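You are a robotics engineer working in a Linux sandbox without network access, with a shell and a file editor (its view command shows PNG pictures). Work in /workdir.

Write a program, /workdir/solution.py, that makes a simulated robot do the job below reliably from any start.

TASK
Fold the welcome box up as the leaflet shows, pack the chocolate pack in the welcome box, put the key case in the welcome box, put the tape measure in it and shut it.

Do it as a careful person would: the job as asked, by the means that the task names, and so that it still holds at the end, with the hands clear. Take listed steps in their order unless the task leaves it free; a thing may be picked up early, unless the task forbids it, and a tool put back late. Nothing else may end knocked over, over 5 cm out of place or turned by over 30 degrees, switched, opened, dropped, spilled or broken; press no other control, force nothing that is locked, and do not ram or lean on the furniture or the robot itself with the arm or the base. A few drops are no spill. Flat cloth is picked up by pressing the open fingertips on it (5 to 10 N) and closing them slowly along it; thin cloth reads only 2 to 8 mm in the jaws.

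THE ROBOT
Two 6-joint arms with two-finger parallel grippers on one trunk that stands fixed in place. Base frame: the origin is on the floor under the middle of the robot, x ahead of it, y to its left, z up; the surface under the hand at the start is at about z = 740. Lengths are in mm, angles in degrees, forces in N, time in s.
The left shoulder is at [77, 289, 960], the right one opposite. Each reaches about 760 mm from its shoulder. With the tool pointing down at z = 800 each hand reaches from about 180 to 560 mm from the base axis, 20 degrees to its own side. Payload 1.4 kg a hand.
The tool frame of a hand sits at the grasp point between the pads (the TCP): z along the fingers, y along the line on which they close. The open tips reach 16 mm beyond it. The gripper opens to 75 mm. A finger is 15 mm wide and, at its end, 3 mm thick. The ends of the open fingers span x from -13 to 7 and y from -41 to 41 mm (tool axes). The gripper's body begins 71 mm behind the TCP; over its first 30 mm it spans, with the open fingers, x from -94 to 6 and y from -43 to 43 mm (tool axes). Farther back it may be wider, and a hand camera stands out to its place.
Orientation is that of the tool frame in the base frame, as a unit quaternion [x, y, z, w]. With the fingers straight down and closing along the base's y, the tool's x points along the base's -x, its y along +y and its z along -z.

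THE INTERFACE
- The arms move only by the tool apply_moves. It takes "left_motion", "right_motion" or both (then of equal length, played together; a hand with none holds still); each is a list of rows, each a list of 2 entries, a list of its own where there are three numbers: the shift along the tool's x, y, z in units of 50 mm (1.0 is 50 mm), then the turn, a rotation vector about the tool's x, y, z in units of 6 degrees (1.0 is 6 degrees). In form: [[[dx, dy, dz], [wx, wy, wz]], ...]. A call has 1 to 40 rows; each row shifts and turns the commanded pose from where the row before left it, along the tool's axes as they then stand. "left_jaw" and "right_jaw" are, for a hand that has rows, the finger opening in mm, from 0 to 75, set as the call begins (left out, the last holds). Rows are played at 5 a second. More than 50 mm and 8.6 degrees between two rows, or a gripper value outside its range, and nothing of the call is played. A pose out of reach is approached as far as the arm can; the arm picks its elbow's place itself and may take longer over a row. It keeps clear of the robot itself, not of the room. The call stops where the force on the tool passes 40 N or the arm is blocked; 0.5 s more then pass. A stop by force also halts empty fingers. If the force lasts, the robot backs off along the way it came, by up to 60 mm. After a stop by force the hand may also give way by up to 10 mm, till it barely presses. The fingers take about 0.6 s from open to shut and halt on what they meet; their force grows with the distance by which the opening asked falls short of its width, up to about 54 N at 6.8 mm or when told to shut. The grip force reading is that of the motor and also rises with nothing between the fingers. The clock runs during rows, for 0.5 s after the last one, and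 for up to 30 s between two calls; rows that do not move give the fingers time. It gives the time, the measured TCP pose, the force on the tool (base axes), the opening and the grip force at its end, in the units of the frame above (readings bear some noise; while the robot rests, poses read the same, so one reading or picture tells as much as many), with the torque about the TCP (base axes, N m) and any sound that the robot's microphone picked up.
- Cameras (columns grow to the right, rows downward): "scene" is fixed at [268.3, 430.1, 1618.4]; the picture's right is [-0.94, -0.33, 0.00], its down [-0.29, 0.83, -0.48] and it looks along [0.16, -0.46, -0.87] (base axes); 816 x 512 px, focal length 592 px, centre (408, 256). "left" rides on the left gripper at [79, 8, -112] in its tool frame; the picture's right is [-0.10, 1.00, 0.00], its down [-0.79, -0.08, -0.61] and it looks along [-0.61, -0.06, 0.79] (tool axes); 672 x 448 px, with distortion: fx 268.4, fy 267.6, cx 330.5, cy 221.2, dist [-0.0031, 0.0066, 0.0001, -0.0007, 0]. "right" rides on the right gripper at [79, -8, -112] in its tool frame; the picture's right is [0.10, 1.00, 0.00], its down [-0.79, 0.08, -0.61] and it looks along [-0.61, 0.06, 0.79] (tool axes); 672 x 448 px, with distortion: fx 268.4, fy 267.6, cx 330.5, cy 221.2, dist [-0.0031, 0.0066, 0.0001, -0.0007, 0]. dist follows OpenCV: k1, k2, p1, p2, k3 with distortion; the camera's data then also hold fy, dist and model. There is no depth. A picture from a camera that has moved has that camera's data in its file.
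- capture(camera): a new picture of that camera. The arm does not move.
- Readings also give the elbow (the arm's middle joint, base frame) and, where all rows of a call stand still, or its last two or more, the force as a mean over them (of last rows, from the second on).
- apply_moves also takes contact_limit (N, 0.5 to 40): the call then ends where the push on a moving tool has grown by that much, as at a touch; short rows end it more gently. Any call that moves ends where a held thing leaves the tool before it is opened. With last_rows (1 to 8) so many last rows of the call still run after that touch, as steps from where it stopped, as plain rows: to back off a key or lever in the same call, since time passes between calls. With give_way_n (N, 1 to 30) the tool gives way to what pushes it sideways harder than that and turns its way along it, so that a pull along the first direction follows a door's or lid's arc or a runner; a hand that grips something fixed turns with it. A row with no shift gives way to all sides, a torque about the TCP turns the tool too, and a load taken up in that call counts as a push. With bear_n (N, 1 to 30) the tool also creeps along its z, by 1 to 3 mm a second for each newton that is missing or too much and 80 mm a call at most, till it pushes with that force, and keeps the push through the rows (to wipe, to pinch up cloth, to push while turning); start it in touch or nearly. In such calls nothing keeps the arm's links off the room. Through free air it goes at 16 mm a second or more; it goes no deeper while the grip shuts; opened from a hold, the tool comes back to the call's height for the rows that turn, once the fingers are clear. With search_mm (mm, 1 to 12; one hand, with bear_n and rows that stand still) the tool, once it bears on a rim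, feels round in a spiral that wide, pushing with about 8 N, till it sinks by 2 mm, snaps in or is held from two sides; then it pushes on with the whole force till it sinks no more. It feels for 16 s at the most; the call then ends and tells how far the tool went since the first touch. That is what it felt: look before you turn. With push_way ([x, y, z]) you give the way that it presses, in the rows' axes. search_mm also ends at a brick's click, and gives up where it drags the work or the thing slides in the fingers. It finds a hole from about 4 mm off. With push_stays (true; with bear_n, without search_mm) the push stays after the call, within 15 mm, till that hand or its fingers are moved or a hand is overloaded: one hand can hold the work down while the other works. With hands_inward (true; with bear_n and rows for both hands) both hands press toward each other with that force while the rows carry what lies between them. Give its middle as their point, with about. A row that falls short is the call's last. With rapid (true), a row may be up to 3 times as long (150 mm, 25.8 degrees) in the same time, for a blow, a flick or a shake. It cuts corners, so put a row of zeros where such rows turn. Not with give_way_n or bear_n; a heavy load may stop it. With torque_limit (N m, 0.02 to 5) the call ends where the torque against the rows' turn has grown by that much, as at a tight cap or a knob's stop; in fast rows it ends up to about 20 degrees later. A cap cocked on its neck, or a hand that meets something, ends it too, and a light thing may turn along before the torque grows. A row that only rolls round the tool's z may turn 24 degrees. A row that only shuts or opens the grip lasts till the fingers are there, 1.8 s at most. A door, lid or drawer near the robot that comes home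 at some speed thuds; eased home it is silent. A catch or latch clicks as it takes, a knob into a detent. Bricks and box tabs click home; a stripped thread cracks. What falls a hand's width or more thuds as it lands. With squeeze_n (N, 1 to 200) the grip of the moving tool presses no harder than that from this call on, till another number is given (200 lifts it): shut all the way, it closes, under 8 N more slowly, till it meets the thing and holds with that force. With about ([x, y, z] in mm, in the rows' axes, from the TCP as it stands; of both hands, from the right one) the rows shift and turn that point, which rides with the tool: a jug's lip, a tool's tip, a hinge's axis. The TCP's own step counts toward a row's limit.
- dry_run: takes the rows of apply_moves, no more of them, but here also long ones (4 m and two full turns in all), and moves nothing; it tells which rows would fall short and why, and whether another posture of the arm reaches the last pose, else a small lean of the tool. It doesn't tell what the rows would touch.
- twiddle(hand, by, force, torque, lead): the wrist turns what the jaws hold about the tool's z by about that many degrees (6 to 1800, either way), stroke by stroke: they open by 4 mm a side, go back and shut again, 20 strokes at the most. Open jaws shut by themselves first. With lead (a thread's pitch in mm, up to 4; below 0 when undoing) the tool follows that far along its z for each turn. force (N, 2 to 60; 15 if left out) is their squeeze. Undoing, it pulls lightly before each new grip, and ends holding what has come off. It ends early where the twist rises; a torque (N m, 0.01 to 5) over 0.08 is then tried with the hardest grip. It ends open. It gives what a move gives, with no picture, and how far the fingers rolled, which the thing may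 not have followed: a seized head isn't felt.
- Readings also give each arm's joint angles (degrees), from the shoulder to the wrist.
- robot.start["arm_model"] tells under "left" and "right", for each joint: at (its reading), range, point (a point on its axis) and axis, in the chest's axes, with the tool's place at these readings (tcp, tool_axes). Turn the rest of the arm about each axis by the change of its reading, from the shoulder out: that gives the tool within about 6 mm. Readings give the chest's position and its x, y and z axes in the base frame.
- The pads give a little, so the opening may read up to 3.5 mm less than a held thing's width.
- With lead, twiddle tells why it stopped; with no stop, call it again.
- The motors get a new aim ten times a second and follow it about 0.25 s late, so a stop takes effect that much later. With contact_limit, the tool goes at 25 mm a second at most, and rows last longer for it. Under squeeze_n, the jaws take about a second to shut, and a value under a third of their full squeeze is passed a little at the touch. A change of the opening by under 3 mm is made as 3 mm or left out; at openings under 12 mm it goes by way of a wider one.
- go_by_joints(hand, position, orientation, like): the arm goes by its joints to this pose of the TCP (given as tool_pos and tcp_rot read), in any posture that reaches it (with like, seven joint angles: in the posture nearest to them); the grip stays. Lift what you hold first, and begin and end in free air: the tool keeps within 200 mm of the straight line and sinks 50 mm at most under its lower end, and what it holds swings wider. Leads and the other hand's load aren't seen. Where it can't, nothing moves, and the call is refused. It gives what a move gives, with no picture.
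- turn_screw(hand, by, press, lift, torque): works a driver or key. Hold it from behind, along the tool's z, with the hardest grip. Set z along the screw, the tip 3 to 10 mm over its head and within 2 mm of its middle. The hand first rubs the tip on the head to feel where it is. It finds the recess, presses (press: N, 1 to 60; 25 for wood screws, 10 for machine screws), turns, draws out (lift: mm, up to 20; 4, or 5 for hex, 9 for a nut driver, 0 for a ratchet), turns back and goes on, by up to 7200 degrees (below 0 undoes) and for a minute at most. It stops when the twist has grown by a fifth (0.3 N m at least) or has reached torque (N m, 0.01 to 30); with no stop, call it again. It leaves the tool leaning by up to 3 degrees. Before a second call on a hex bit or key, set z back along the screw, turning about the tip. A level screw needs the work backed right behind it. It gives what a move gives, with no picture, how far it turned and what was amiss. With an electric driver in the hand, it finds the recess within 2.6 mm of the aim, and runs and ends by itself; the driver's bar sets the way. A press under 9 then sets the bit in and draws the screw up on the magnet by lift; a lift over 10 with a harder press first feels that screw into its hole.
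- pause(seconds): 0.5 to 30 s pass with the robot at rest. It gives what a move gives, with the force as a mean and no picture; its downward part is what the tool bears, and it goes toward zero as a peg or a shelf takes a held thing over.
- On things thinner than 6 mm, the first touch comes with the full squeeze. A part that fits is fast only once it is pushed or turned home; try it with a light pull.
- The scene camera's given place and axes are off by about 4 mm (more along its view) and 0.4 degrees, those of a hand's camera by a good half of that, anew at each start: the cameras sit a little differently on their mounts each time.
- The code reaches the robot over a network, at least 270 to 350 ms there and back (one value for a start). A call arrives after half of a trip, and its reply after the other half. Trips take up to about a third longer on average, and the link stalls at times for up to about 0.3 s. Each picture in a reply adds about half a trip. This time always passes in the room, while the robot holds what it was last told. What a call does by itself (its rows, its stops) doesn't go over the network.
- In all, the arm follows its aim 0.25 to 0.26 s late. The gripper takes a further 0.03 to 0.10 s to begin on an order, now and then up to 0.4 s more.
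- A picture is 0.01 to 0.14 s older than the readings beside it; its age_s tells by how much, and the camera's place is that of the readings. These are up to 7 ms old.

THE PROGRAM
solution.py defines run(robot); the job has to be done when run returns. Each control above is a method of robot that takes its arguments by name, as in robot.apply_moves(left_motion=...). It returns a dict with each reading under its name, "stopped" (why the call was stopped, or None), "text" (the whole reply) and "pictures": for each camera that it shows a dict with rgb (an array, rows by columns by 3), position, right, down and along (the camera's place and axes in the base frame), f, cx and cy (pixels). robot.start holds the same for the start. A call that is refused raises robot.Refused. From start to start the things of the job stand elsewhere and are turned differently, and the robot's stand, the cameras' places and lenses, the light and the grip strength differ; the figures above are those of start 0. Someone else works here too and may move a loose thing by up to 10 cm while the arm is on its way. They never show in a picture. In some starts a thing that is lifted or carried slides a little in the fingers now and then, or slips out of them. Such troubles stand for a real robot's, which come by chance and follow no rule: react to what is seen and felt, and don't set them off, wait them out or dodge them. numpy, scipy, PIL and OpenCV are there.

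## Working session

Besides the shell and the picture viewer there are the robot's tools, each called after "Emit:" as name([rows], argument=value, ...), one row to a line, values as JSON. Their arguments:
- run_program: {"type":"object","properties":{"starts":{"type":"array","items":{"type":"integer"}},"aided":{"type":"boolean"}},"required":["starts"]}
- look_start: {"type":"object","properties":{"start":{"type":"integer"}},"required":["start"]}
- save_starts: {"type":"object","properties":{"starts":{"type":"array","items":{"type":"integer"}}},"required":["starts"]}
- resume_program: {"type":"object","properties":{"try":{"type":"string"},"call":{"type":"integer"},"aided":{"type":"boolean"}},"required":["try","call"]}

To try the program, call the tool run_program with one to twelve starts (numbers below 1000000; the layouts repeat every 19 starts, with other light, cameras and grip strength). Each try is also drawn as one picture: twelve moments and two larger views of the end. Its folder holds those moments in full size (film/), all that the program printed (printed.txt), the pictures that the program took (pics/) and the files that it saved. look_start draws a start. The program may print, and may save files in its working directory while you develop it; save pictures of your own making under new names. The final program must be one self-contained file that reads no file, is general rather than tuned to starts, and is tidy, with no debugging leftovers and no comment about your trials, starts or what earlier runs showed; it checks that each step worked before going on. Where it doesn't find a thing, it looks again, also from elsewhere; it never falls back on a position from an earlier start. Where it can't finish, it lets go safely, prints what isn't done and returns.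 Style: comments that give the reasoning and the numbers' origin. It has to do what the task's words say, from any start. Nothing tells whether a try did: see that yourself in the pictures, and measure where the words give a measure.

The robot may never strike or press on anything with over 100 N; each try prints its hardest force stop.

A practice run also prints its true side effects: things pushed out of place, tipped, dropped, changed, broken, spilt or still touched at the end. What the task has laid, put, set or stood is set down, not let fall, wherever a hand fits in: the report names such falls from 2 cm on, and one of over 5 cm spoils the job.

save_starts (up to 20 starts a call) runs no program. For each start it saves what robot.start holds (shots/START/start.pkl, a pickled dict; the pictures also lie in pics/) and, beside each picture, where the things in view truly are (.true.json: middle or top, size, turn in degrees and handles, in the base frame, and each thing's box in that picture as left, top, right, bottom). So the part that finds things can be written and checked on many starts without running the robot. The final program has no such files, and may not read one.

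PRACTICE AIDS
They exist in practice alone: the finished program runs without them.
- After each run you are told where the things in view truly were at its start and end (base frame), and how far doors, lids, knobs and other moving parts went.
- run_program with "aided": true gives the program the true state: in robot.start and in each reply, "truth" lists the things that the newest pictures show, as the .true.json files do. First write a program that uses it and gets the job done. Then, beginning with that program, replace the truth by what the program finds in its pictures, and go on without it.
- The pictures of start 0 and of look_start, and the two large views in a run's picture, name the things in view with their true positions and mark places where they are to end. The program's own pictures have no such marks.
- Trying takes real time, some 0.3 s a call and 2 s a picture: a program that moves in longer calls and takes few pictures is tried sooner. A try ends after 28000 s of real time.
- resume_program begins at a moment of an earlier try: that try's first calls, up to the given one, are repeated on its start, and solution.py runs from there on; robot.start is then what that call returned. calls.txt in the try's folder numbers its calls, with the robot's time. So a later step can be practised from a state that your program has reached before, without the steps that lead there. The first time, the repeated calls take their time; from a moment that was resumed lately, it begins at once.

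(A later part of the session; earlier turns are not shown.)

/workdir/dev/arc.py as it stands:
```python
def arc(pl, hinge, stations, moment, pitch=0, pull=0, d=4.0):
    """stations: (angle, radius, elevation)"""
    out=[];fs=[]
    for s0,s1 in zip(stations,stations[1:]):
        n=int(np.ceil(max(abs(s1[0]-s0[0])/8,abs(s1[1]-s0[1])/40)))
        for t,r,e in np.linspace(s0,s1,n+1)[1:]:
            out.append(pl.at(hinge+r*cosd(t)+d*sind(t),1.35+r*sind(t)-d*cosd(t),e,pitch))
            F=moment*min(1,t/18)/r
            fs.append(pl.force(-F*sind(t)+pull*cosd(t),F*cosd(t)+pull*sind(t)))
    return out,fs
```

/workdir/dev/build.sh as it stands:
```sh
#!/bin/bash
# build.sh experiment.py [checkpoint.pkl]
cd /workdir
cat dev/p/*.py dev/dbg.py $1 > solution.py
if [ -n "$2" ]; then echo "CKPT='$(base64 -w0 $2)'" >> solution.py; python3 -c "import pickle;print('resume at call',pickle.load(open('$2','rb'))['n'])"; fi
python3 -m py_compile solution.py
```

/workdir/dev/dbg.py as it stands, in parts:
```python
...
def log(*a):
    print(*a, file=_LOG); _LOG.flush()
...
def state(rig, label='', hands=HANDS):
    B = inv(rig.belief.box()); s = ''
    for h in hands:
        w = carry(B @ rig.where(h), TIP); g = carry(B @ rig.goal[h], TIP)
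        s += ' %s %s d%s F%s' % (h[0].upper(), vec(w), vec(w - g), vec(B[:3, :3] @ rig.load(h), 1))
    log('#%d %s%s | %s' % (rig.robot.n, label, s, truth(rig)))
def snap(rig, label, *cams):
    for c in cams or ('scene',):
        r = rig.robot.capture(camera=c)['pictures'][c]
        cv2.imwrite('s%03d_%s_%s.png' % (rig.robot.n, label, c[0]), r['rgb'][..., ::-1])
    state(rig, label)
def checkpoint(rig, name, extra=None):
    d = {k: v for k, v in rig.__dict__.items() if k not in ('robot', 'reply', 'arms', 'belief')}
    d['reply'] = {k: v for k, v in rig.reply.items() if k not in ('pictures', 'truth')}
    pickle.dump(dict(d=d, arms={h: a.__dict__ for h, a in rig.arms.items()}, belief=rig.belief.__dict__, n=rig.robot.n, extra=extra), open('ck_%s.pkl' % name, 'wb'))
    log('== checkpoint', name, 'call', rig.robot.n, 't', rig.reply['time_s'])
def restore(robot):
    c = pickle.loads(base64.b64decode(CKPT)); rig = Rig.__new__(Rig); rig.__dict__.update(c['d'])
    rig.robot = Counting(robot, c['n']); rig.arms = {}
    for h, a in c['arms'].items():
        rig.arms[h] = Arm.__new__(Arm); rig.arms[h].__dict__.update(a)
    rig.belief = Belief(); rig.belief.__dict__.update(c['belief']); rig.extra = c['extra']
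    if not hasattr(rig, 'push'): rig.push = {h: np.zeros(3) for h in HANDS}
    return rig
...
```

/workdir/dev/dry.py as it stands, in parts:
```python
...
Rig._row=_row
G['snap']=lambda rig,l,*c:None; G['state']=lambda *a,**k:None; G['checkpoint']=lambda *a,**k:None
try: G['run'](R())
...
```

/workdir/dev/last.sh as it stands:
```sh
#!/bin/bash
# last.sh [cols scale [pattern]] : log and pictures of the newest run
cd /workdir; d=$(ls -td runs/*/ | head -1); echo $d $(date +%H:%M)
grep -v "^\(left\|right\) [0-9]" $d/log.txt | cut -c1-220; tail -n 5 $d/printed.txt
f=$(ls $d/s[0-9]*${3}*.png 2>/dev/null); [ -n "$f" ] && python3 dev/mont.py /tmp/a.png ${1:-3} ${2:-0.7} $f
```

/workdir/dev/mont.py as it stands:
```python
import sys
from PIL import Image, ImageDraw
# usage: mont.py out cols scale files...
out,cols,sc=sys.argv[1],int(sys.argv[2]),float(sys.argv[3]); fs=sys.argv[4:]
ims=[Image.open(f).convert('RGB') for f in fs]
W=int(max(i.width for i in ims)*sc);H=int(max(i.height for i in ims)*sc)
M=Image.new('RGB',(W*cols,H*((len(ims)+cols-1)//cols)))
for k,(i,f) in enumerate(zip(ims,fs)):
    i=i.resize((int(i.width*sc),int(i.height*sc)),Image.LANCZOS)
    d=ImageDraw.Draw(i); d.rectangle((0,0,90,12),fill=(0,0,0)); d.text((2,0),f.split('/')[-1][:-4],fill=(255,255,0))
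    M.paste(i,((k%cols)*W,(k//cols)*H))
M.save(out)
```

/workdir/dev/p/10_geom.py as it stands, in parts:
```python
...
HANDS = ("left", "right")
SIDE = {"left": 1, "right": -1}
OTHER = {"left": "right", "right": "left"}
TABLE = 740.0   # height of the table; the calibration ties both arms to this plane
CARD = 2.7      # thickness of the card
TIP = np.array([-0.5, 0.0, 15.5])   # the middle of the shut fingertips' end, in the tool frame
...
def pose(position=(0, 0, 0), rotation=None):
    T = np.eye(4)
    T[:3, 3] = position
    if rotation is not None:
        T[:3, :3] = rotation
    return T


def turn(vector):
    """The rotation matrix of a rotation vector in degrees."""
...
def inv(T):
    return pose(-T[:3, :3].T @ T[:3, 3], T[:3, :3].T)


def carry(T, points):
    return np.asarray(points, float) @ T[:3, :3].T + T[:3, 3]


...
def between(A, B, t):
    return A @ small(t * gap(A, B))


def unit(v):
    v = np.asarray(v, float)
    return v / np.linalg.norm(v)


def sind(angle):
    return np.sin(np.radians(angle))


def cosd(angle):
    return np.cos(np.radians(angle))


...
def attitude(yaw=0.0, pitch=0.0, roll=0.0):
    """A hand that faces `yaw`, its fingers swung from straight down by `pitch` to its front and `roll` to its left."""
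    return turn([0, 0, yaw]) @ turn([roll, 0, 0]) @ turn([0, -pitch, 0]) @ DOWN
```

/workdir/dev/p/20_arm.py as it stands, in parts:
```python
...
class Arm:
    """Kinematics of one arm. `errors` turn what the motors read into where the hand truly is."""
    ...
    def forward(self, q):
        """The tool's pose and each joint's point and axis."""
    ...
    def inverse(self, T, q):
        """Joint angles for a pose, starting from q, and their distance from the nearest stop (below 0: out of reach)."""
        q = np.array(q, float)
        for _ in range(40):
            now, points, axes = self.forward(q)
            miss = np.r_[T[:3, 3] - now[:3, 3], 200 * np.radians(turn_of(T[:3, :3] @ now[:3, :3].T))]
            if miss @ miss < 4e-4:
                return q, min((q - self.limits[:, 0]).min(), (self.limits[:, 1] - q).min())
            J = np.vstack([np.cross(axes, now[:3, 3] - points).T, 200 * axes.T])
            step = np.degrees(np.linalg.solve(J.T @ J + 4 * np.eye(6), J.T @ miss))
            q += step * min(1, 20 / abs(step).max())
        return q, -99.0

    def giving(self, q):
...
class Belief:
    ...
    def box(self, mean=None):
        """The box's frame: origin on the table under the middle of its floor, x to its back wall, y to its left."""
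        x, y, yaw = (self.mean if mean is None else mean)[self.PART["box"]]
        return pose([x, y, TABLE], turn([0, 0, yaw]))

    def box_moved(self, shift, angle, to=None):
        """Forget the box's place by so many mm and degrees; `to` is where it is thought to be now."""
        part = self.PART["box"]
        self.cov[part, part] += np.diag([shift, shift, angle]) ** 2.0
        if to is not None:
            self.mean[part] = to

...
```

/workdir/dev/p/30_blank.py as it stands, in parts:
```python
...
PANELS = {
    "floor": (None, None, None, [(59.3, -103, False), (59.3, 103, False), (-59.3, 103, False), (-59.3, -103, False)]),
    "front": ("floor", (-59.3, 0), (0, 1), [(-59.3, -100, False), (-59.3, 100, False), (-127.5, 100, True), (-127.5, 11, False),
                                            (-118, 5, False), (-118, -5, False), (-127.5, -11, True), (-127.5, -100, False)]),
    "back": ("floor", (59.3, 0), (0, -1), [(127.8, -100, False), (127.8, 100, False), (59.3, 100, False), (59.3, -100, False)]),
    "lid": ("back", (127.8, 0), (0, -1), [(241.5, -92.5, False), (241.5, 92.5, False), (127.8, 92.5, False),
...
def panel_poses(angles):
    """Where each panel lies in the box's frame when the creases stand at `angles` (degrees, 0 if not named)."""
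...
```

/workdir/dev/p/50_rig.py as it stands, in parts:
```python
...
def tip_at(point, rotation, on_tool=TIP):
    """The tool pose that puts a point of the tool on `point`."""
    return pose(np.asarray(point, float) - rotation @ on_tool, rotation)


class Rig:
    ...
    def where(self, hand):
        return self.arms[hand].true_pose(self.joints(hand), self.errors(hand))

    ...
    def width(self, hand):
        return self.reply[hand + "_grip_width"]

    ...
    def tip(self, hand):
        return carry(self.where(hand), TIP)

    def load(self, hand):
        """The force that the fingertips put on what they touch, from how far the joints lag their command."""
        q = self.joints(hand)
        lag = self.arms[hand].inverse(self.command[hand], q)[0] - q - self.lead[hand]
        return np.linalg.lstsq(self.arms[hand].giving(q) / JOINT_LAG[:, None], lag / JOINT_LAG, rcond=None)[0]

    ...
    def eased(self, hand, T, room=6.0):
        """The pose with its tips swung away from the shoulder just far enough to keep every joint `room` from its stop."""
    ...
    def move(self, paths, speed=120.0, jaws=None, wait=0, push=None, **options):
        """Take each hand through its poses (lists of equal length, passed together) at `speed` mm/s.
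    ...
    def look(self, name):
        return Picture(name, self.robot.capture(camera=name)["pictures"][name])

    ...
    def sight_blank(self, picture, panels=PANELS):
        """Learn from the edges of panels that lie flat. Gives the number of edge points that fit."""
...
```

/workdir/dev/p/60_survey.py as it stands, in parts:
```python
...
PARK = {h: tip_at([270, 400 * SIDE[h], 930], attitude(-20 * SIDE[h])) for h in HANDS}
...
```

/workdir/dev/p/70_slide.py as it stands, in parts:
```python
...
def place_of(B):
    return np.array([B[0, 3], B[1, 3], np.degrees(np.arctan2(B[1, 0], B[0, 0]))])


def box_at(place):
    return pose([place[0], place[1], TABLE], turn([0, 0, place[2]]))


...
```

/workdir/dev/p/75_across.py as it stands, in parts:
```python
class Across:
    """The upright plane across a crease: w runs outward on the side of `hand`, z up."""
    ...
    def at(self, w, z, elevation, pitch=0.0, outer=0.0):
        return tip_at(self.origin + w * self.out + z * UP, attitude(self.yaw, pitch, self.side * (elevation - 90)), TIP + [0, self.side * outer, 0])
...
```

```bash
cd /workdir; dev/last.sh 2 0.6
```

```text
runs/029_start2/ 21:20
#80 above L (-126,27,13) d(0,-3,-1) F(-0.2,0.1,0.9) R (22,30,13) d(0,0,1) F(-0.1,0.2,-0.1) | F=1 B=74 Lbe=-5 Rbe=-5 box 405,66,741 y-86 t0
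#82 hold L (-126,28,3) d(-2,-2,-0) F(0.7,-0.2,-1.4) R (25,27,-3) d(3,-3,-4) F(0.2,-0.1,-20.9) | F=1 B=72 Lbe=-5 Rbe=-5 box 405,66,741 y-86 t0
#84 pre L (-117,30,4) d(0,0,1) F(11.1,0.0,-0.6) R (20,26,-2) d(-2,-4,-3) F(-4.4,-0.0,-19.5) | F=1 B=72 Lbe=-5 Rbe=-5 box 405,66,741 y-86 t0
#85 t15 L (-116,30,19) d(-1,0,-3) F(10.6,0.3,3.4) R (21,26,-2) d(-1,-4,-3) F(-4.5,0.0,-19.5) | F=12 B=72 Lbe=-5 Rbe=-5 box 405,66,741 y-86 t0
#86 t25 L (-116,30,25) d(-4,0,-10) F(10.8,-0.3,2.1) R (21,26,-2) d(-1,-4,-3) F(-4.5,0.0,-19.5) | F=17 B=72 Lbe=-5 Rbe=-5 box 405,66,741 y-86 t0
#87 t30 L (-115,30,29) d(-6,0,-12) F(10.8,-0.4,1.7) R (21,26,-2) d(-1,-4,-3) F(-4.5,0.0,-19.5) | F=19 B=72 Lbe=-5 Rbe=-5 box 405,66,741 y-86 t0
#89 rel L (-142,31,11) d(-2,1,7) F(2.5,1.2,-2.7) R (25,25,-4) d(3,-5,-5) F(0.5,-0.2,-20.5) | F=3 B=72 Lbe=-5 Rbe=-5 box 405,66,741 y-86 t0
== checkpoint flift call 89 t 165.7
#91 under L (-126,32,1) d(-11,2,-2) F(6.0,0.1,-2.8) R (26,25,-4) d(4,-5,-5) F(0.5,-0.3,-20.3) | F=7 B=72 Lbe=-5 Rbe=-5 box 405,65,741 y-86 t0
#92 t40 L (-110,32,39) d(-6,2,4) F(6.7,0.3,0.7) R (23,26,-3) d(1,-4,-4) F(-0.8,0.1,-19.9) | F=40 B=72 Lbe=-5 Rbe=-5 box 405,65,741 y-86 t0
#93 t75 L (-78,31,56) d(-1,1,2) F(5.2,-0.4,-0.2) R (23,26,-2) d(1,-4,-3) F(-1.6,0.2,-20.2) | F=76 B=72 Lbe=-5 Rbe=-5 box 405,65,741 y-86 t0
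#94 t100 L (-52,31,57) d(2,1,1) F(3.9,-0.2,-1.0) R (23,26,-2) d(1,-4,-3) F(-1.7,0.2,-20.2) | F=102 B=72 Lbe=-5 Rbe=-5 box 405,65,741 y-86 t0
#95 t125 L (-31,31,48) d(0,1,-1) F(3.6,-0.5,-2.7) R (23,26,-2) d(1,-4,-3) F(-1.2,-0.0,-20.2) | F=125 B=72 Lbe=-5 Rbe=-5 box 405,65,741 y-86 t0
#96 t140 L (-23,31,40) d(-3,1,1) F(4.3,0.1,-4.2) R (23,26,-2) d(1,-4,-3) F(-1.0,0.1,-20.5) | F=136 B=72 Lfe=-2 Lbe=-5 Rfe=-2 Rbe=-5 box 405,65,741 y-86 t0
#97 t150 L (-20,31,38) d(-6,1,5) F(6.1,0.3,-7.5) R (24,25,-3) d(2,-5,-4) F(-0.6,0.1,-20.2) | F=140 B=72 Lfe=-9 Lbe=-5 Rfe=-9 Rbe=-5 box 405,65,741 y-86 t0
#98 t160 L (-18,31,34) d(-9,1,10) F(7.4,0.4,-10.9) R (25,25,-3) d(3,-5,-4) F(-0.3,-0.2,-20.4) | F=144 B=72 Lfe=-18 Lbe=-5 Rfe=-18 Rbe=-5 box 405,65,741 y-86 t0
#100 x L (-18,31,34) d(-9,1,10) F(7.4,0.4,-10.9) R (25,25,-3) d(3,-5,-4) F(-0.3,-0.2,-20.4) | F=144 B=72 Lfe=-20 Lbe=-5 Rfe=-20 Rbe=-5 box 405,65,741 y-86 t0
#102 done L (-82,31,52) d(0,1,1) F(0.1,0.3,0.0) R (25,26,-3) d(3,-4,-4) F(0.2,-0.0,-20.9) | F=81 B=72 Lfe=-7 Lbe=-5 Rfe=-7 Rbe=-5 box 405,65,741 y-86 t0
== checkpoint f call 102 t 184.9
```

```bash
cd /workdir; cat dev/arc.py > dev/e13.py; cat >> dev/e13.py <<'E'
SIDES=[s+p for s in ('left ','right ') for p in ('outer','inner')]
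def run(robot):
    rig=restore(robot)
    A='right' if rig.belief.mean[-1]<0 else 'left'; H=OTHER[A]
    V0=-30*SIDE[A]
    a=Across(rig,A,(1,0),V0); h=Across(rig,H,(-1,0),V0)
    rig.move({H:[h.at(130,70,50),h.at(150,110,70)],A:[a.at(22,20,82,5),rig.eased(A,a.at(10,110,82,5))]},150,push={A:[np.zeros(3)]*2})
    up=[rig.eased(A,a.at(10,300,80)),rig.eased(A,a.at(200,300,80)),PARK[A]]
    rig.move({A:up},180)
    rig.belief.box_moved(6,3)
    log(rig.belief.mean[-3:])
    for c in ('scene',H): log(c,rig.sight_blank(rig.look(c),SIDES),rig.belief.mean[-3:])
    goal=np.array([400,0,0.])
    F=81
    for flip in (0,180):
        start=place_of(rig.belief.box())
        end=start+(goal-start)*(0.65 if flip==0 else 1)
        def grip(place,up=0):
            B=box_at(place)
            R=B[:3,:3]@turn([0,F-90,0])@attitude(SIDE[H]*(90-flip),0)
            return tip_at(carry(B,[-59.3-(50+up)*cosd(F),SIDE[H]*30,(50+up)*sind(F)]),R)
        rig.move({H:[grip(start,45)]},180,jaws={H:40})
        rig.move({H:[grip(start)]},100)
        rig.move({},jaws={H:0},wait=3); state(rig,'pinch %.1f'%rig.width(H),[H])
        rig.move({H:[grip(start+t*(end-start)) for t in np.linspace(0,1,7)[1:]]},120); state(rig,'turned',[H])
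        rig.move({},jaws={H:30},wait=2)
        rig.move({H:[grip(end,45)]},120)
        rig.belief.box_moved(4,3,end)
        for c in ('scene',H): log(c,rig.sight_blank(rig.look(c),SIDES),rig.belief.mean[-3:])
    snap(rig,'done','scene',H)
    checkpoint(rig,'turned')
E
dev/build.sh dev/e13.py runs/029_start2/ck_f.pkl; sed -i "s/^G\['snap'\]=/Rig.look=lambda s,c:None; Rig.sight_blank=lambda s,*a:0\nG['snap']=/" dev/dry.py; python3 dev/dry.py
```

```text
resume at call 102
GIVEUP the left hand cannot reach [348.  83. 849.] (joints [ 30.  15. 121.  38.  90. 120.]) [(831, 'rig.move({H:[grip(start,45)]},180,jaws={H:40})')]
dry ok; tight joints: {}
```

```bash
cd /workdir; python3 - <<'E'
s=open('dev/p/20_arm.py').read()
s=s.replace("            q += step * min(1, 20 / abs(step).max())\n","            q += step * min(1, 20 / abs(step).max())\n            q[5] = (q[5] + 180) % 360 - 180\n")
open('dev/p/20_arm.py','w').write(s)
s=open('dev/e13.py').read()
s=s.replace("        rig.move({H:[grip(start,45)]},180,","        if flip: rig.move({H:tip_at(rig.tip(H),attitude(-30*SIDE[H]))},200)\n        rig.move({H:[grip(start,45)]},180,")
open('dev/e13.py','w').write(s)
E
dev/build.sh dev/e13.py runs/029_start2/ck_f.pkl; python3 dev/dry.py
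```

```text
resume at call 102
dry ok; tight joints: {}
```

Emit:
resume_program(try="029_start2", call=102, aided=true)

```text
start 2: the program ran to its end; ended at 225 s after 23 calls; force stops 0; side effects: none; picture: runs/030_start2/film.png
truly, at the start (base frame, mm): welcome box middle [370.0, 42.0, 741.0], turned -98.0 degrees; chocolate pack middle [313.0, -299.0, 748.0], turned 97.0 degrees; welcome box inside top [373.0, 42.0, 743.0], turned -98.0 degrees; key case middle [379.0, 376.0, 748.0], turned -167.0 degrees; tape measure middle [575.0, 325.0, 748.0], turned -155.0 degrees; welcome box left wall top middle [394.0, 216.0, 741.0], turned to 0.0 degrees (shut 90.0, open 0.0); welcome box left inner wall middle [399.0, 253.0, 741.0], turned to 0.0 degrees (shut 90.0, open 0.0); welcome box left outer wall middle [389.0, 179.0, 741.0], turned to -0.0 degrees (shut 90.0, open 0.0); welcome box left front ear middle [296.0, 180.0, 741.0], turned to -0.0 degrees (shut 90.0, open 0.0); welcome box left back ear middle [478.0, 155.0, 741.0], turned to 0.0 degrees (shut 90.0, open 0.0); welcome box right front ear middle [261.0, -70.0, 741.0], turned to -0.0 degrees (shut 90.0, open 0.0); welcome box right outer wall middle [350.0, -95.0, 741.0], turned to -0.0 degrees (shut 90.0, open 0.0); welcome box right wall top middle [345.0, -132.0, 741.0], turned to 0.0 degrees (shut 90.0, open 0.0); welcome box right inner wall middle [340.0, -169.0, 741.0], turned to 0.0 degrees (shut 90.0, open 0.0); welcome box front wall middle [277.0, 55.0, 741.0], turned to 0.0 degrees (shut 90.0, open 0.0); welcome box left lid wing middle [570.0, 133.0, 741.0], turned to 0.0 degrees (shut 90.0, open 0.0)
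truly, at the end (base frame, mm): welcome box middle [401.0, 5.0, 741.0], turned -90.0 degrees; chocolate pack middle [313.0, -299.0, 748.0], turned 97.0 degrees; welcome box inside top [405.0, 5.0, 743.0], turned -90.0 degrees; key case middle [379.0, 376.0, 748.0], turned -167.0 degrees; tape measure middle [575.0, 325.0, 748.0], turned -155.0 degrees; welcome box front wall middle [336.0, 4.0, 775.0], turned to 79.2 degrees (shut 90.0, open 0.0); welcome box left front ear middle [332.0, 130.0, 774.0], turned to -6.6 degrees (shut 90.0, open 0.0); welcome box back wall middle [471.0, 5.0, 774.0], turned to 70.8 degrees (shut 90.0, open 0.0); welcome box left outer wall middle [400.0, 143.0, 742.0], turned to 0.0 degrees (shut 90.0, open 0.0); welcome box right front ear middle [333.0, -122.0, 774.0], turned to -6.6 degrees (shut 90.0, open 0.0); welcome box lid middle [502.0, 5.0, 861.0], turned to -0.0 degrees (shut 90.0, open 0.0); welcome box left back ear middle [472.0, 131.0, 772.0], turned to -5.2 degrees (shut 90.0, open 0.0); welcome box left lid wing middle [501.0, 123.0, 861.0], turned to 0.4 degrees (shut 90.0, open 0.0); welcome box left wall top middle [400.0, 181.0, 742.0], turned to 0.1 degrees (shut 90.0, open 0.0); welcome box right outer wall middle [402.0, -133.0, 742.0], turned to 0.0 degrees (shut 90.0, open 0.0); welcome box left inner wall middle [400.0, 218.0, 742.0], turned to -0.0 degrees (shut 90.0, open 0.0)
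truly, parts that move: welcome box left wall top turns from 90 (shut) to 0 (open) degrees: 0 at the start, 0 to 0.1 on the way, 0.1 at the end; welcome box left inner wall turns from 90 (shut) to 0 (open) degrees: 0 at the start, 0 to 0 on the way, -0 at the end; welcome box left outer wall turns from 90 (shut) to 0 (open) degrees: -0 at the start, -0 to 0.1 on the way, 0 at the end; welcome box left front ear turns from 90 (shut) to 0 (open) degrees: -0 at the start, -19.8 to 0.1 on the way, -6.6 at the end; welcome box left back ear turns from 90 (shut) to 0 (open) degrees: 0 at the start, -5.2 to 0 on the way, -5.2 at the end; welcome box right front ear turns from 90 (shut) to 0 (open) degrees: -0 at the start, -19.8 to -0 on the way, -6.6 at the end; welcome box right outer wall turns from 90 (shut) to 0 (open) degrees: -0 at the start, -0 to 0.1 on the way, 0 at the end; welcome box right wall top turns from 90 (shut) to 0 (open) degrees: 0 at the start, 0 to 0 on the way, 0 at the end
```

```bash
cd /workdir; dev/last.sh 2 0.8
```

```text
runs/030_start2/ 21:25
[399.6  55.4 -86. ]
scene 35 [419.3  60.4 -86.5]
#109 pinch 2.5 L (-68,28,47) d(-1,-2,-2) F(-0.2,-0.5,-0.1) | F=80 B=72 Lfe=-7 Lbe=-5 Rfe=-7 box 405,66,741 y-86 t0
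#110 turned L (-26,-56,49) d(-2,-2,-0) F(0.5,0.0,-2.0) | F=80 B=71 Lfe=-7 Lbe=-5 Rfe=-7 box 397,18,742 y-31 t1
scene 41 [396.   13.7 -30.7]
#118 pinch 2.5 L (-68,31,48) d(0,1,-1) F(-0.9,-0.3,1.7) | F=80 B=71 Lfe=-7 Lbe=-5 Rfe=-7 box 396,18,742 y-31 t0
#119 turned L (-62,-18,50) d(1,0,1) F(-0.2,0.0,-0.6) | F=79 B=71 Lfe=-7 Lbe=-5 Rfe=-7 box 401,4,743 y0 t1
scene 49 [399.9  -0.    0.2]
#125 done L (-72,31,96) d(2,1,2) F(-0.5,-0.3,0.5) R (-133,-400,190) d(-1,0,0) F(0.0,0.1,0.2) | F=79 B=71 tuck=-1 Lfe=-7 Lbe=-5 Rfe=-7 box 401,5,741 y0 t0
== checkpoint turned call 125 t 223.1
```

View /tmp/a.png

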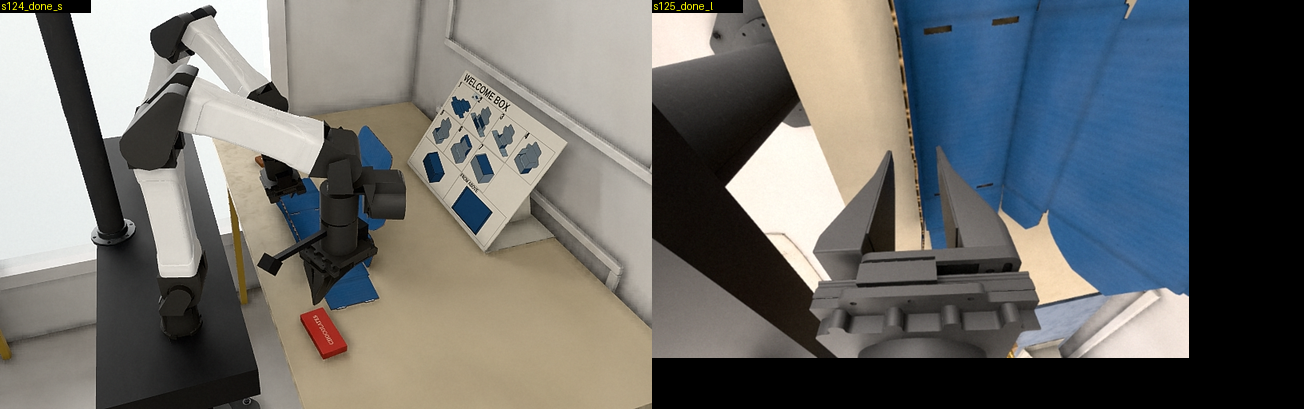

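```bash
cd /workdir; cat > dev/clear.py <<'E'
"""Offline clearance between a hand and the box's panels."""
import numpy as np, glob, pickle, cv2
_g={}
exec(''.join(open(f).read() for f in sorted(glob.glob('/workdir/dev/p/*.py'))),_g); globals().update(_g)
def _box(x0,x1,y0,y1,z0,z1,s=5):
    g=np.stack(np.meshgrid(*[np.linspace(a,b,max(2,int((b-a)/s)+1)) for a,b in ((x0,x1),(y0,y1),(z0,z1))],indexing='ij'),-1)
    m=np.ones(g.shape[:3],bool); m[1:-1,1:-1,1:-1]=False
    return g[m]
def _cyl(c,axis,r,h):
    axis=unit(axis); a=unit(np.cross(axis,[0.3,0.5,0.7])); b=np.cross(axis,a)
    return np.array([np.array(c)+axis*t+rr*(a*cosd(k)+b*sind(k)) for t in np.linspace(-h/2,h/2,int(h/7)+2) for k in range(0,360,12) for rr in ((r,r*.66,r*.33) if abs(t)==h/2 else (r,))])
def hand_points(hand,opening=0):
    P={'tip':[],'finger':[]}
    for d in np.arange(0,80,3.):
        th=np.interp(d,[0,26,62,80],[3,7.8,23,25]); x0=-6-d*0.727
        for s in (1,-1):
            pts=[[x,s*(opening/2+y),15.3-d] for x in np.linspace(x0,5,int((5-x0)/4)+2) for y in (0,th)]+[[x,s*(opening/2+y),15.3-d] for x in (x0,5) for y in np.linspace(0,th,int(th/4)+2)]
            P['tip' if d<14 else 'finger']+=pts
    w=max(43,opening/2+25)
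    P['plate']=_box(-94,6,-w,w,-101,-65)
    P['motor']=_cyl([-44,0,-150],[0,0,1],34,100)
    P['wrist']=np.vstack([_cyl([-44,0,-240],[0,0,1],36,80),_cyl([-104,0,-240],[1,0,0],32,60)])
    c=np.array([90,8*SIDE[hand],-124.])
    P['camera']=c+_box(-17,17,-17,17,-17,17)
    P['stalk']=np.vstack([_cyl((c+[-20,0,-140])/2*[1,0,1]+[0,c[1],0],c*[1,0,1]-[-20,0,-140],8,100)])
    return {k:np.array(v,float) for k,v in P.items()}
def _poly_dist(p,line):
    a=np.array([l[:2] for l in line],float); b=np.roll(a,-1,0); e=b-a
    t=np.clip(((p[:,None]-a)*e).sum(2)/(e*e).sum(1),0,1)
    d=np.linalg.norm(p[:,None]-a-t[...,None]*e,axis=2).min(1)
    cross=((a[:,1]>p[:,None,1])!=(b[:,1]>p[:,None,1]))&(p[:,None,0]<a[:,0]+(p[:,None,1]-a[:,1])*e[:,0]/(e[:,1]+1e-12))
    return np.where(cross.sum(1)%2==1,0,d)
_H={}
def clearance(hand,T,angles,opening=0,limit=12):
    """T: tool pose in the box's frame. Gives {(part,panel): mm} below limit."""
    if (hand,opening) not in _H: _H[hand,opening]=hand_points(hand,opening)
    out={}; poses=panel_poses(angles)
    for part,pts in _H[hand,opening].items():
        w=carry(T,pts)
        if w[:,2].min()<limit and part!='tip': out[part,'table']=round(w[:,2].min())
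        for name,P in poses.items():
            if name=='floor' and part=='tip': continue
            l=carry(inv(P),w); h=abs(l[:,2]-CARD/2); near=h<limit+2
            if not near.any(): continue
            d=np.hypot(np.maximum(h[near]-CARD/2,0),_poly_dist(l[near,:2],PANELS[name][3])).min()
            if d<limit: out[part,name]=round(d)
    return out
def show(label,c,skip=()):
    print(label,' '.join('%s/%s=%d'%(a,b.replace('left ','L').replace('right ','R'),d) for (a,b),d in c.items() if (a,b) not in skip and a not in skip))
def hand_gap(Tl,Tr,ol=0,orr=0):
    from scipy.spatial import cKDTree
    a=carry(Tl,np.vstack(list(hand_points('left',ol).values()))); b=carry(Tr,np.vstack(list(hand_points('right',orr).values())))
    return round(cKDTree(a).query(b)[0].min())
E
cat > dev/t14.py <<'E'
import sys; sys.path.insert(0,'/workdir/dev')
from clear import *
st=pickle.load(open('/workdir/shots/2/start.pkl','rb'))
arm=Arm(st['arm_model']['left'],pose(st['chest position']))
T,p,ax=arm.forward(arm.zero); print(np.round(carry(inv(T),p)),np.round(ax@T[:3,:3],2))
def ear_tip(wall,ang,eps,r,hz,off=5):
    s=1 if wall=='back' else -1
    P=panel_poses({wall:ang,'left %s ear'%wall:eps})['left %s ear'%wall]
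    return carry(P,[s*(59.3+hz),100+r,CARD/2-off])
for B in (72,85):
  print('B',B)
  for eps,pitch,e in ((-8,0,38),(30,0,38),(70,15,35),(90,20,35),(120,20,35),(150,20,35)):
    T=tip_at(ear_tip('back',B,eps,38,32),attitude(0,pitch,e-90))
    show((eps,np.round(carry(T,TIP))),clearance('left',T,{'front':80,'back':B,'left back ear':eps}),['tip'])
for eps in (-8,30,70,90,120,150):
    T=tip_at(ear_tip('front',80,eps,38,35),attitude(0,0,-40))
    show(('F',eps,np.round(carry(T,TIP))),clearance('left',T,{'front':80,'back':80,'left back ear':80,'left front ear':eps}),['tip'])
    Hd=tip_at([0,-20,2.7],attitude(90,20,0)); print(hand_gap(T,Hd))
show('holder',clearance('right',Hd,{'front':85,'back':85,'right back ear':85,'right front ear':85},limit=25))
E
python3 dev/t14.py
```

```text
[[ 316.   66.   34.]
 [ 297.   62.   -7.]
 [ 204.   44. -254.]
 [ -44.   -0. -240.]
 [ -83.   -7. -166.]
 [ -44.    0. -131.]] [[-0.01  0.01  1.  ]
 [-0.18  0.98 -0.01]
 [-0.18  0.98 -0.01]
 [-0.18  0.98 -0.01]
 [-0.98 -0.18  0.  ]
 [ 0.    0.   -1.  ]]
B 72
(-8, array([ 79., 137.,  29.])) finger/Lback ear=0
(30, array([ 55., 135.,  36.])) finger/Lback ear=0
(70, array([ 37., 118.,  42.])) finger/Lback ear=6
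(90, array([ 33., 105.,  44.])) finger/Lback ear=11
(120, array([36., 85., 43.])) plate/Lwing=5
(150, array([47., 70., 39.])) finger/Lback ear=6 finger/Lwing=11 plate/Lwing=0
B 85
(-8, array([ 72., 137.,  32.])) finger/Lback ear=0
(30, array([ 47., 135.,  35.])) finger/Lback ear=2
(70, array([ 28., 118.,  36.])) finger/Lback ear=7
(90, array([ 24., 105.,  37.])) finger/Lback ear=11 plate/Lwing=11
(120, array([27., 85., 36.])) finger/Lback ear=11 finger/Lwing=9 plate/Lwing=0
(150, array([39., 70., 35.])) finger/back=8 finger/lid=10 finger/Lback ear=3 finger/Lwing=0 plate/Lwing=0
('F', -8, array([-75., 137.,  34.])) finger/Lfront ear=0
116
('F', 30, array([-51., 135.,  38.])) finger/Lfront ear=0
115
('F', 70, array([-32., 118.,  42.])) finger/Lfront ear=3
97
('F', 90, array([-28., 105.,  42.])) finger/Lfront ear=9 plate/Lwing=12
85
('F', 120, array([-31.,  85.,  42.])) finger/Lfront ear=7
66
('F', 150, array([-42.,  70.,  40.])) finger/Lfront ear=4
52
holder finger/table=15 finger/floor=12 plate/front=22 plate/back=22 plate/lid=21
```

```bash
cd /workdir; python3 - <<'E'
import cv2
a=cv2.imread('runs/030_start2/s124_done_s.png')[150:400,280:530]
b=cv2.imread('runs/023_start2/s061_pre_s.png')[230:480,400:650]
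import numpy as np
cv2.imwrite('/tmp/a.png',cv2.resize((np.clip(np.hstack([a,b])/255.,0,1)**0.6*255).astype('uint8'),None,fx=2,fy=2,interpolation=cv2.INTER_CUBIC))
E
```

```text
(no output)
```

View /tmp/a.png

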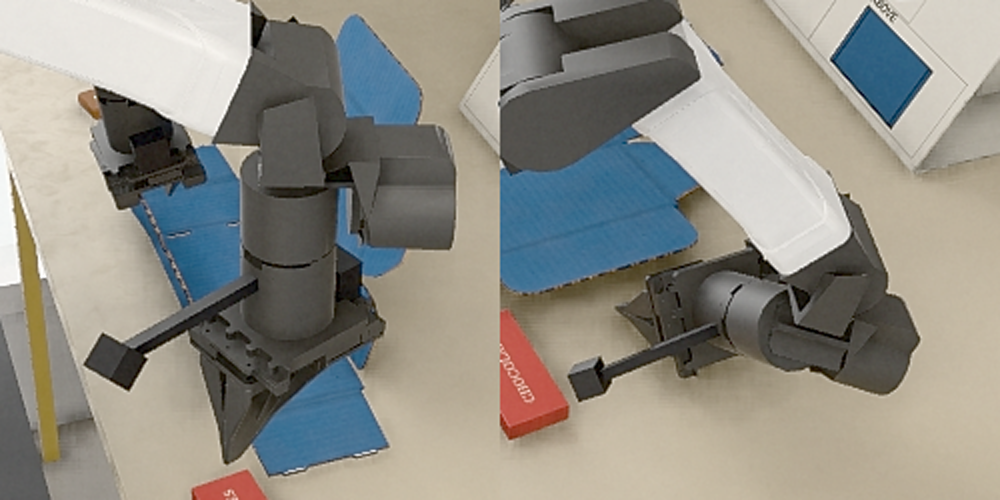

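```bash
cd /workdir; python3 - <<'E'
s=open('dev/clear.py').read()
s=s.replace("""    P['wrist']=np.vstack([_cyl([-44,0,-240],[0,0,1],36,80),_cyl([-104,0,-240],[1,0,0],32,60)])\n""","")
s=s.replace("_box(-17,17,-17,17,-17,17)","_box(-14,14,-14,14,-14,14)").replace(",8,100)",",6,100)")
s=s.replace("def clearance(","""_st=pickle.load(open('/workdir/shots/2/start.pkl','rb'))
ARMS={h:Arm(_st['arm_model'][h],pose(_st['chest position'])) for h in HANDS}
BOX=pose([400,0,TABLE])
def arm_points(hand,T,box=None):
    box=BOX if box is None else box; a=ARMS[hand]; W=box@T
    q=np.array([np.degrees(np.arctan2(W[1,3]-300*SIDE[hand],W[0,3]-60))*-1*0+a.zero[0],*a.zero[1:]])
    for t in (0.25,0.5,0.75,1): q,room=a.inverse(between(a.tool,W,t),q)
    F,p,ax=a.forward(q); B=inv(box)
    c=p[5]+ax[5]*((p[4]-p[5])@ax[5]); out=unit(p[4]-c)
    P={'j5':_cyl(c+72*out,out,31,66),'j4':_cyl(p[3],ax[3],34,70),'fore':_cyl((p[2]+p[3])/2,p[3]-p[2],27,np.linalg.norm(p[3]-p[2]))}
    return {k:carry(B,v) for k,v in P.items()},q,room
def clearance(""").replace("limit=12):","limit=12,box=None):")
s=s.replace("""    for part,pts in _H[hand,opening].items():
        w=carry(T,pts)
""","""    parts,q,room=arm_points(hand,T,box)
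    if room<6: out['joints',str(np.round(q))]=room
    for part,w in {**{k:carry(T,v) for k,v in _H[hand,opening].items()},**parts}.items():
""")
s=s[:s.index('def hand_gap')]+'''def hand_gap(Tl,Tr,ol=0,orr=0,box=None):
    from scipy.spatial import cKDTree
    a,b=[np.vstack([carry(T,np.vstack(list(hand_points(h,o).values())))]+list(arm_points(h,T,box)[0].values())) for h,T,o in (('left',Tl,ol),('right',Tr,orr))]
    return round(cKDTree(a).query(b)[0].min())
'''
open('dev/clear.py','w').write(s)
E
cat > dev/t14.py <<'E'
import sys; sys.path.insert(0,'/workdir/dev')
from clear import *
def ear_tip(wall,ang,eps,r,hz,off=5):
    s=1 if wall=='back' else -1
    P=panel_poses({wall:ang,'left %s ear'%wall:eps})['left %s ear'%wall]
    return carry(P,[s*(59.3+hz),100+r,CARD/2-off])
Hd=tip_at([-5,-25,2.7],attitude(90,20,0))
for B in (72,85):
  print('B',B)
  for eps,pitch,e in ((-8,0,38),(30,0,38),(70,15,35),(90,20,35),(120,28,32),(150,32,32)):
    T=tip_at(ear_tip('back',B,eps,38,32),attitude(0,pitch,e-90))
    show((eps,hand_gap(T,Hd)),clearance('left',T,{'front':80,'back':B,'left back ear':eps}),['tip'])
for eps in (-8,30,70,90,120,150):
    T=tip_at(ear_tip('front',80,eps,38,35),attitude(0,0,-48))
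    show(('F',eps,hand_gap(T,Hd)),clearance('left',T,{'front':80,'back':80,'left back ear':80,'left front ear':eps}),['tip'])
for B in (72,85): show('holder',clearance('right',Hd,{'front':85,'back':B,'right back ear':85,'right front ear':85},limit=25))
E
python3 dev/t14.py
```

```text
B 72
(-8, 132) finger/Lback ear=0
(30, 122) finger/Lback ear=0
(70, 104) finger/Lback ear=6
(90, 93) finger/Lback ear=11
(120, 80) 
(150, 66) finger/Lback ear=11
B 85
(-8, 129) finger/Lback ear=0
(30, 123) finger/Lback ear=2
(70, 108) finger/Lback ear=7
(90, 98) finger/Lback ear=11 plate/Lwing=11
(120, 84) plate/Lwing=6
(150, 67) finger/Lback ear=7 plate/Lwing=0
('F', -8, 126) finger/Lfront ear=0
('F', 30, 120) finger/Lfront ear=0
('F', 70, 104) finger/Lfront ear=5
('F', 90, 94) finger/Lfront ear=11
('F', 120, 77) finger/Lfront ear=9
('F', 150, 64) finger/Lfront ear=5
holder finger/table=15 finger/floor=12 plate/front=17 j5/tuck=24
holder finger/table=15 finger/floor=12 plate/front=17 j5/lid=0 j5/tuck=0
```

```bash
cd /workdir; cat dev/arc.py > dev/e14.py; cat >> dev/e14.py <<'E'
def inbox(rig,hand,point,yaw=0,pitch=0,e=90,on=TIP):
    """left-hand coordinates, mirrored for the right"""
    s=SIDE[hand]
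    return rig.belief.box()@tip_at([point[0],s*point[1],point[2]],attitude(s*yaw,pitch,s*(e-90)),on*np.array([1,s,1]))
def vecbox(rig,hand,v): return rig.belief.box()[:3,:3]@(np.array(v,float)*[1,SIDE[hand],1])
def ear_tip(wall,ang,eps,r,hz,off=5):
    s=1 if wall=='back' else -1
    P=panel_poses({wall:ang,'left %s ear'%wall:eps})['left %s ear'%wall]
    return carry(P,[s*(59.3+hz),100+r,CARD/2-off]),P[:3,2]
def holder(rig,H,z,v=25):
    s=SIDE[H]
    return rig.belief.box()@tip_at([5,s*v,z],turn([0,-12,0])@attitude(-90*s,20))
def run(robot):
    rig=restore(robot)
    ang={'front':79,'back':71}
    for A in HANDS:
        H=OTHER[A]
        rig.move({A:[inbox(rig,A,(-60,150,130),-20,10,70),inbox(rig,A,(20,220,100),0,5,50)]},200,jaws={A:0})
        rig.move({H:[holder(rig,H,110,150),holder(rig,H,100),holder(rig,H,12)],A:[inbox(rig,A,(80,200,60),0,0,40),inbox(rig,A,(95,180,32),0,0,38),inbox(rig,A,(92,140,30),0,0,38)]},160,jaws={H:0})
        rig.move({H:holder(rig,H,3)},40); rig.move({},push={H:[0,0,-18]}); state(rig,'hold')
        for wall,S in (('back',[(-15,0,38),(10,0,38),(30,0,38),(50,8,36),(70,15,35),(90,20,35),(110,26,33),(130,30,32),(150,32,32),(160,32,32)]),('front',[(e,0,42) for e in (-15,10,30,50,70,90,110,130,150,160)])):
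            def st(eps,p,e,r=38): return inbox(rig,A,ear_tip(wall,ang[wall],eps,r,32)[0],0,p,e)
            def fo(eps): return vecbox(rig,A,ear_tip(wall,ang[wall],eps,38,32)[1])*2.2*(eps>0)
            if wall=='front': rig.move({A:[inbox(rig,A,(0,190,60),0,10,40),inbox(rig,A,(-95,180,50),0,0,42),st(-25,0,42)]},160)
            for part in (S[:3],S[3:6],S[6:8],S[8:9],S[9:]):
                rig.move({A:[st(*s) for s in part]},120,push={A:[fo(s[0]) for s in part]}); state(rig,'%s %d'%(wall,part[-1][0]),[A])
            back=S[-2:3:-1]
            rig.move({A:[st(*s) for s in back]+[st(60,*S[4][1:],r=70)]},160,push={A:[np.zeros(3)]*(len(back)+1)}); state(rig,'rel',[A])
        snap(rig,'ears','scene')
        rig.move({H:[holder(rig,H,20),holder(rig,H,100),holder(rig,H,120,150)],A:[inbox(rig,A,(-30,190,60),0,0,45),inbox(rig,A,(-40,200,120),-20,10,60),inbox(rig,A,(-40,220,130),-40,10,80)]},160,push={H:[np.zeros(3)]*3})
    snap(rig,'done','scene')
    checkpoint(rig,'ears')
E
dev/build.sh dev/e14.py runs/030_start2/ck_turned.pkl; python3 dev/dry.py
```

```text
resume at call 125
dry ok; tight joints: {}
```

Emit:
resume_program(try="030_start2", call=125, aided=true)

```text
start 2: the program ran to its end; ended at 299 s after 39 calls; force stops 0; side effects: none; picture: runs/031_start2/film.png
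truly, at the start (base frame, mm): welcome box middle [370.0, 42.0, 741.0], turned -98.0 degrees; chocolate pack middle [313.0, -299.0, 748.0], turned 97.0 degrees; welcome box inside top [373.0, 42.0, 743.0], turned -98.0 degrees; key case middle [379.0, 376.0, 748.0], turned -167.0 degrees; tape measure middle [575.0, 325.0, 748.0], turned -155.0 degrees; welcome box left wall top middle [394.0, 216.0, 741.0], turned to 0.0 degrees (shut 90.0, open 0.0); welcome box left inner wall middle [399.0, 253.0, 741.0], turned to 0.0 degrees (shut 90.0, open 0.0); welcome box left outer wall middle [389.0, 179.0, 741.0], turned to -0.0 degrees (shut 90.0, open 0.0); welcome box left front ear middle [296.0, 180.0, 741.0], turned to -0.0 degrees (shut 90.0, open 0.0); welcome box left back ear middle [478.0, 155.0, 741.0], turned to 0.0 degrees (shut 90.0, open 0.0); welcome box right front ear middle [261.0, -70.0, 741.0], turned to -0.0 degrees (shut 90.0, open 0.0); welcome box right outer wall middle [350.0, -95.0, 741.0], turned to -0.0 degrees (shut 90.0, open 0.0); welcome box right wall top middle [345.0, -132.0, 741.0], turned to 0.0 degrees (shut 90.0, open 0.0); welcome box right inner wall middle [340.0, -169.0, 741.0], turned to 0.0 degrees (shut 90.0, open 0.0); welcome box front wall middle [277.0, 55.0, 741.0], turned to 0.0 degrees (shut 90.0, open 0.0); welcome box left lid wing middle [570.0, 133.0, 741.0], turned to 0.0 degrees (shut 90.0, open 0.0)
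truly, at the end (base frame, mm): welcome box middle [402.0, 15.0, 741.0], turned -87.0 degrees; chocolate pack middle [313.0, -299.0, 748.0], turned 97.0 degrees; welcome box inside top [406.0, 15.0, 743.0], turned -87.0 degrees; key case middle [379.0, 376.0, 748.0], turned -167.0 degrees; tape measure middle [575.0, 325.0, 748.0], turned -155.0 degrees; welcome box left back ear middle [452.0, 124.0, 783.0], turned to 75.7 degrees (shut 90.0, open 0.0); welcome box left front ear middle [347.0, 116.0, 783.0], turned to 81.4 degrees (shut 90.0, open 0.0); welcome box left lid wing middle [523.0, 139.0, 848.0], turned to 0.4 degrees (shut 90.0, open 0.0); welcome box left outer wall middle [395.0, 153.0, 742.0], turned to 0.0 degrees (shut 90.0, open 0.0); welcome box left wall top middle [393.0, 191.0, 742.0], turned to 0.1 degrees (shut 90.0, open 0.0); welcome box left inner wall middle [391.0, 228.0, 742.0], turned to -0.0 degrees (shut 90.0, open 0.0); welcome box right inner wall middle [413.0, -198.0, 742.0], turned to -0.0 degrees (shut 90.0, open 0.0); welcome box right wall top middle [411.0, -161.0, 742.0], turned to 0.0 degrees (shut 90.0, open 0.0); welcome box right front ear middle [358.0, -92.0, 783.0], turned to 80.7 degrees (shut 90.0, open 0.0); welcome box right outer wall middle [409.0, -123.0, 742.0], turned to 0.0 degrees (shut 90.0, open 0.0); welcome box lid middle [529.0, 21.0, 848.0], turned to -0.1 degrees (shut 90.0, open 0.0)
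truly, parts that move: welcome box left wall top turns from 90 (shut) to 0 (open) degrees: 0 at the start, 0 to 0.1 on the way, 0.1 at the end; welcome box left inner wall turns from 90 (shut) to 0 (open) degrees: 0 at the start, 0 to 0 on the way, -0 at the end; welcome box left outer wall turns from 90 (shut) to 0 (open) degrees: -0 at the start, -0 to 0.1 on the way, 0 at the end; welcome box left front ear turns from 90 (shut) to 0 (open) degrees: -0 at the start, -6.6 to 157.6 on the way, 81.4 at the end; welcome box left back ear turns from 90 (shut) to 0 (open) degrees: 0 at the start, -5.2 to 146.1 on the way, 75.7 at the end; welcome box right front ear turns from 90 (shut) to 0 (open) degrees: -0 at the start, -6.6 to 156.9 on the way, 80.7 at the end; welcome box right outer wall turns from 90 (shut) to 0 (open) degrees: -0 at the start, -0 to 0.1 on the way, 0 at the end; welcome box right wall top turns from 90 (shut) to 0 (open) degrees: 0 at the start, 0 to 0 on the way, 0 at the end
```

```bash
cd /workdir; dev/last.sh 2 0.8
```

```text
runs/031_start2/ 21:30
#129 hold L (91,141,28) d(-1,1,-2) F(0.0,-0.1,0.2) R (-2,-27,-1) d(-7,-2,-4) F(0.3,-0.3,-17.8) | F=79 B=71 Lbe=-5 Rfe=-7 Rbe=-5 box 401,5,741 y0 t0
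#130 back 30 L (52,135,36) d(-4,-1,-0) F(-1.6,-1.1,0.3) | F=79 B=84 Lfe=-7 Lbe=30 Rfe=-7 Rbe=-5 box 401,5,741 y0 t0
#131 back 90 L (32,102,45) d(-2,-3,1) F(-0.6,-0.9,-0.2) | F=79 B=79 Lfe=-7 Lbe=91 Rfe=-7 Rbe=-5 box 401,5,741 y0 t0
#132 back 130 L (41,81,43) d(2,1,0) F(1.3,-2.3,-0.8) | F=79 B=67 Lfe=-7 Lbe=122 Rfe=-7 Rbe=-5 box 401,5,741 y0 t0
#133 back 150 L (55,72,42) d(7,3,2) F(1.5,-2.4,-1.8) | F=79 B=56 Lfe=-7 Lbe=138 Rfe=-7 Rbe=-5 box 401,5,741 y0 t0
#134 back 160 L (61,70,39) d(8,4,2) F(1.6,-2.1,-1.4) | F=79 B=52 Lfe=-6 Lbe=146 Rfe=-7 Rbe=-5 box 401,5,741 y0 t0
#135 rel L (14,140,50) d(0,1,-1) F(0.4,-0.6,-0.2) | F=79 B=55 Lfe=-6 Lbe=76 Rfe=-7 Rbe=-5 box 401,5,741 y0 t0
#137 front 30 L (-45,137,35) d(6,2,-1) F(0.9,-2.6,-1.1) | F=84 B=56 Lfe=34 Lbe=76 Rfe=-7 Rbe=-5 box 402,1,741 y1 t0
#138 front 90 L (-27,105,41) d(1,0,1) F(0.3,-3.0,-1.2) | F=82 B=56 Lfe=81 Lbe=76 Rfe=-7 Rbe=-5 box 402,1,741 y1 t0
#139 front 130 L (-39,80,38) d(-6,1,-1) F(-1.1,-1.9,-0.7) | F=68 B=56 Lfe=126 Lbe=76 Rfe=-7 Rbe=-5 box 402,1,741 y1 t0
#140 front 150 L (-49,70,37) d(-7,0,-1) F(-1.0,-1.4,-0.8) | F=64 B=56 Lfe=148 Lbe=76 Rfe=-7 Rbe=-5 box 402,1,741 y1 t0
#141 front 160 L (-55,67,35) d(-7,1,-1) F(-1.4,-1.6,-1.4) | F=62 B=56 Lfe=158 Lbe=76 Rfe=-7 Rbe=-5 box 402,1,741 y1 t0
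#142 rel L (-8,139,43) d(0,0,-1) F(-0.0,0.2,0.3) | F=64 B=56 Lfe=82 Lbe=76 Rfe=-7 Rbe=-5 box 402,1,741 y1 t0
#143 ears L (-8,139,43) d(0,0,-1) F(-0.0,0.2,0.3) R (-2,-30,-0) d(-7,-5,-3) F(0.6,0.1,-18.6) | F=64 B=56 Lfe=82 Lbe=76 Rfe=-7 Rbe=-5 box 402,1,741 y1 t0
#148 hold L (2,29,1) d(-3,4,-2) F(0.1,-0.3,-18.0) R (91,-141,28) d(-1,-1,-2) F(0.0,0.1,0.1) | F=64 B=58 Lfe=82 Lbe=76 Rbe=-5 box 402,14,741 y3 t0
#149 back 30 R (45,-130,39) d(-11,6,2) F(0.4,-0.2,0.6) | F=64 B=58 Lfe=82 Lbe=76 Rfe=-7 Rbe=-5 box 402,14,741 y3 t0
#150 back 90 R (30,-100,47) d(-3,5,3) F(0.3,0.3,0.2) | F=64 B=58 Lfe=82 Lbe=76 Rfe=-7 Rbe=-5 box 402,14,741 y3 t0
#151 back 130 R (41,-78,44) d(2,1,1) F(0.3,0.4,-0.1) | F=64 B=58 Lfe=82 Lbe=76 Rfe=-7 Rbe=-5 box 402,14,741 y3 t0
#152 back 150 R (56,-71,42) d(9,-1,3) F(0.5,0.7,-0.6) | F=64 B=58 Lfe=82 Lbe=76 Rfe=-7 Rbe=-5 box 402,14,741 y3 t0
#153 back 160 R (61,-68,39) d(8,-2,2) F(0.4,0.3,-0.1) | F=69 B=58 Lfe=82 Lbe=76 Rfe=-5 Rbe=-5 box 402,14,741 y3 t0
#154 rel R (13,-139,49) d(-1,0,-1) F(-0.2,0.0,-0.2) | F=69 B=58 Lfe=82 Lbe=76 Rfe=-5 Rbe=-5 box 402,14,741 y3 t0
#156 front 30 R (-46,-135,37) d(5,0,1) F(1.1,1.6,-0.5) | F=83 B=58 Lfe=81 Lbe=76 Rfe=25 Rbe=-5 box 402,15,741 y3 t0
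#157 front 90 R (-27,-103,41) d(1,2,1) F(0.2,1.7,-0.3) | F=82 B=58 Lfe=81 Lbe=76 Rfe=73 Rbe=-5 box 402,15,741 y3 t0
#158 front 130 R (-39,-81,36) d(-6,-1,-3) F(-1.1,1.7,-0.0) | F=68 B=58 Lfe=81 Lbe=76 Rfe=119 Rbe=-5 box 402,15,741 y3 t0
#159 front 150 R (-48,-69,36) d(-6,0,-1) F(-1.5,0.2,0.1) | F=61 B=58 Lfe=81 Lbe=76 Rfe=146 Rbe=-5 box 402,15,741 y3 t0
#160 front 160 R (-55,-66,35) d(-7,0,-1) F(-1.6,0.5,-0.5) | F=58 B=58 Lfe=81 Lbe=76 Rfe=157 Rbe=-5 box 402,15,741 y3 t0
#161 rel R (-8,-140,43) d(0,-1,-0) F(0.4,0.8,-0.6) | F=64 B=58 Lfe=81 Lbe=76 Rfe=81 Rbe=-5 box 402,15,741 y3 t0
#162 ears L (2,29,1) d(-3,4,-2) F(0.2,-0.3,-18.4) R (-8,-140,43) d(0,-1,-0) F(0.4,0.8,-0.6) | F=64 B=58 Lfe=81 Lbe=76 Rfe=81 Rbe=-5 box 402,15,741 y3 t0
#164 done L (4,152,119) d(-1,2,-1) F(-0.7,0.1,0.9) R (-42,-220,130) d(-2,0,-0) F(0.2,0.0,0.5) | Lfe=81 Lbe=76 Rfe=81 box 402,15,741 y3 t0
== checkpoint ears call 164 t 297.9
```

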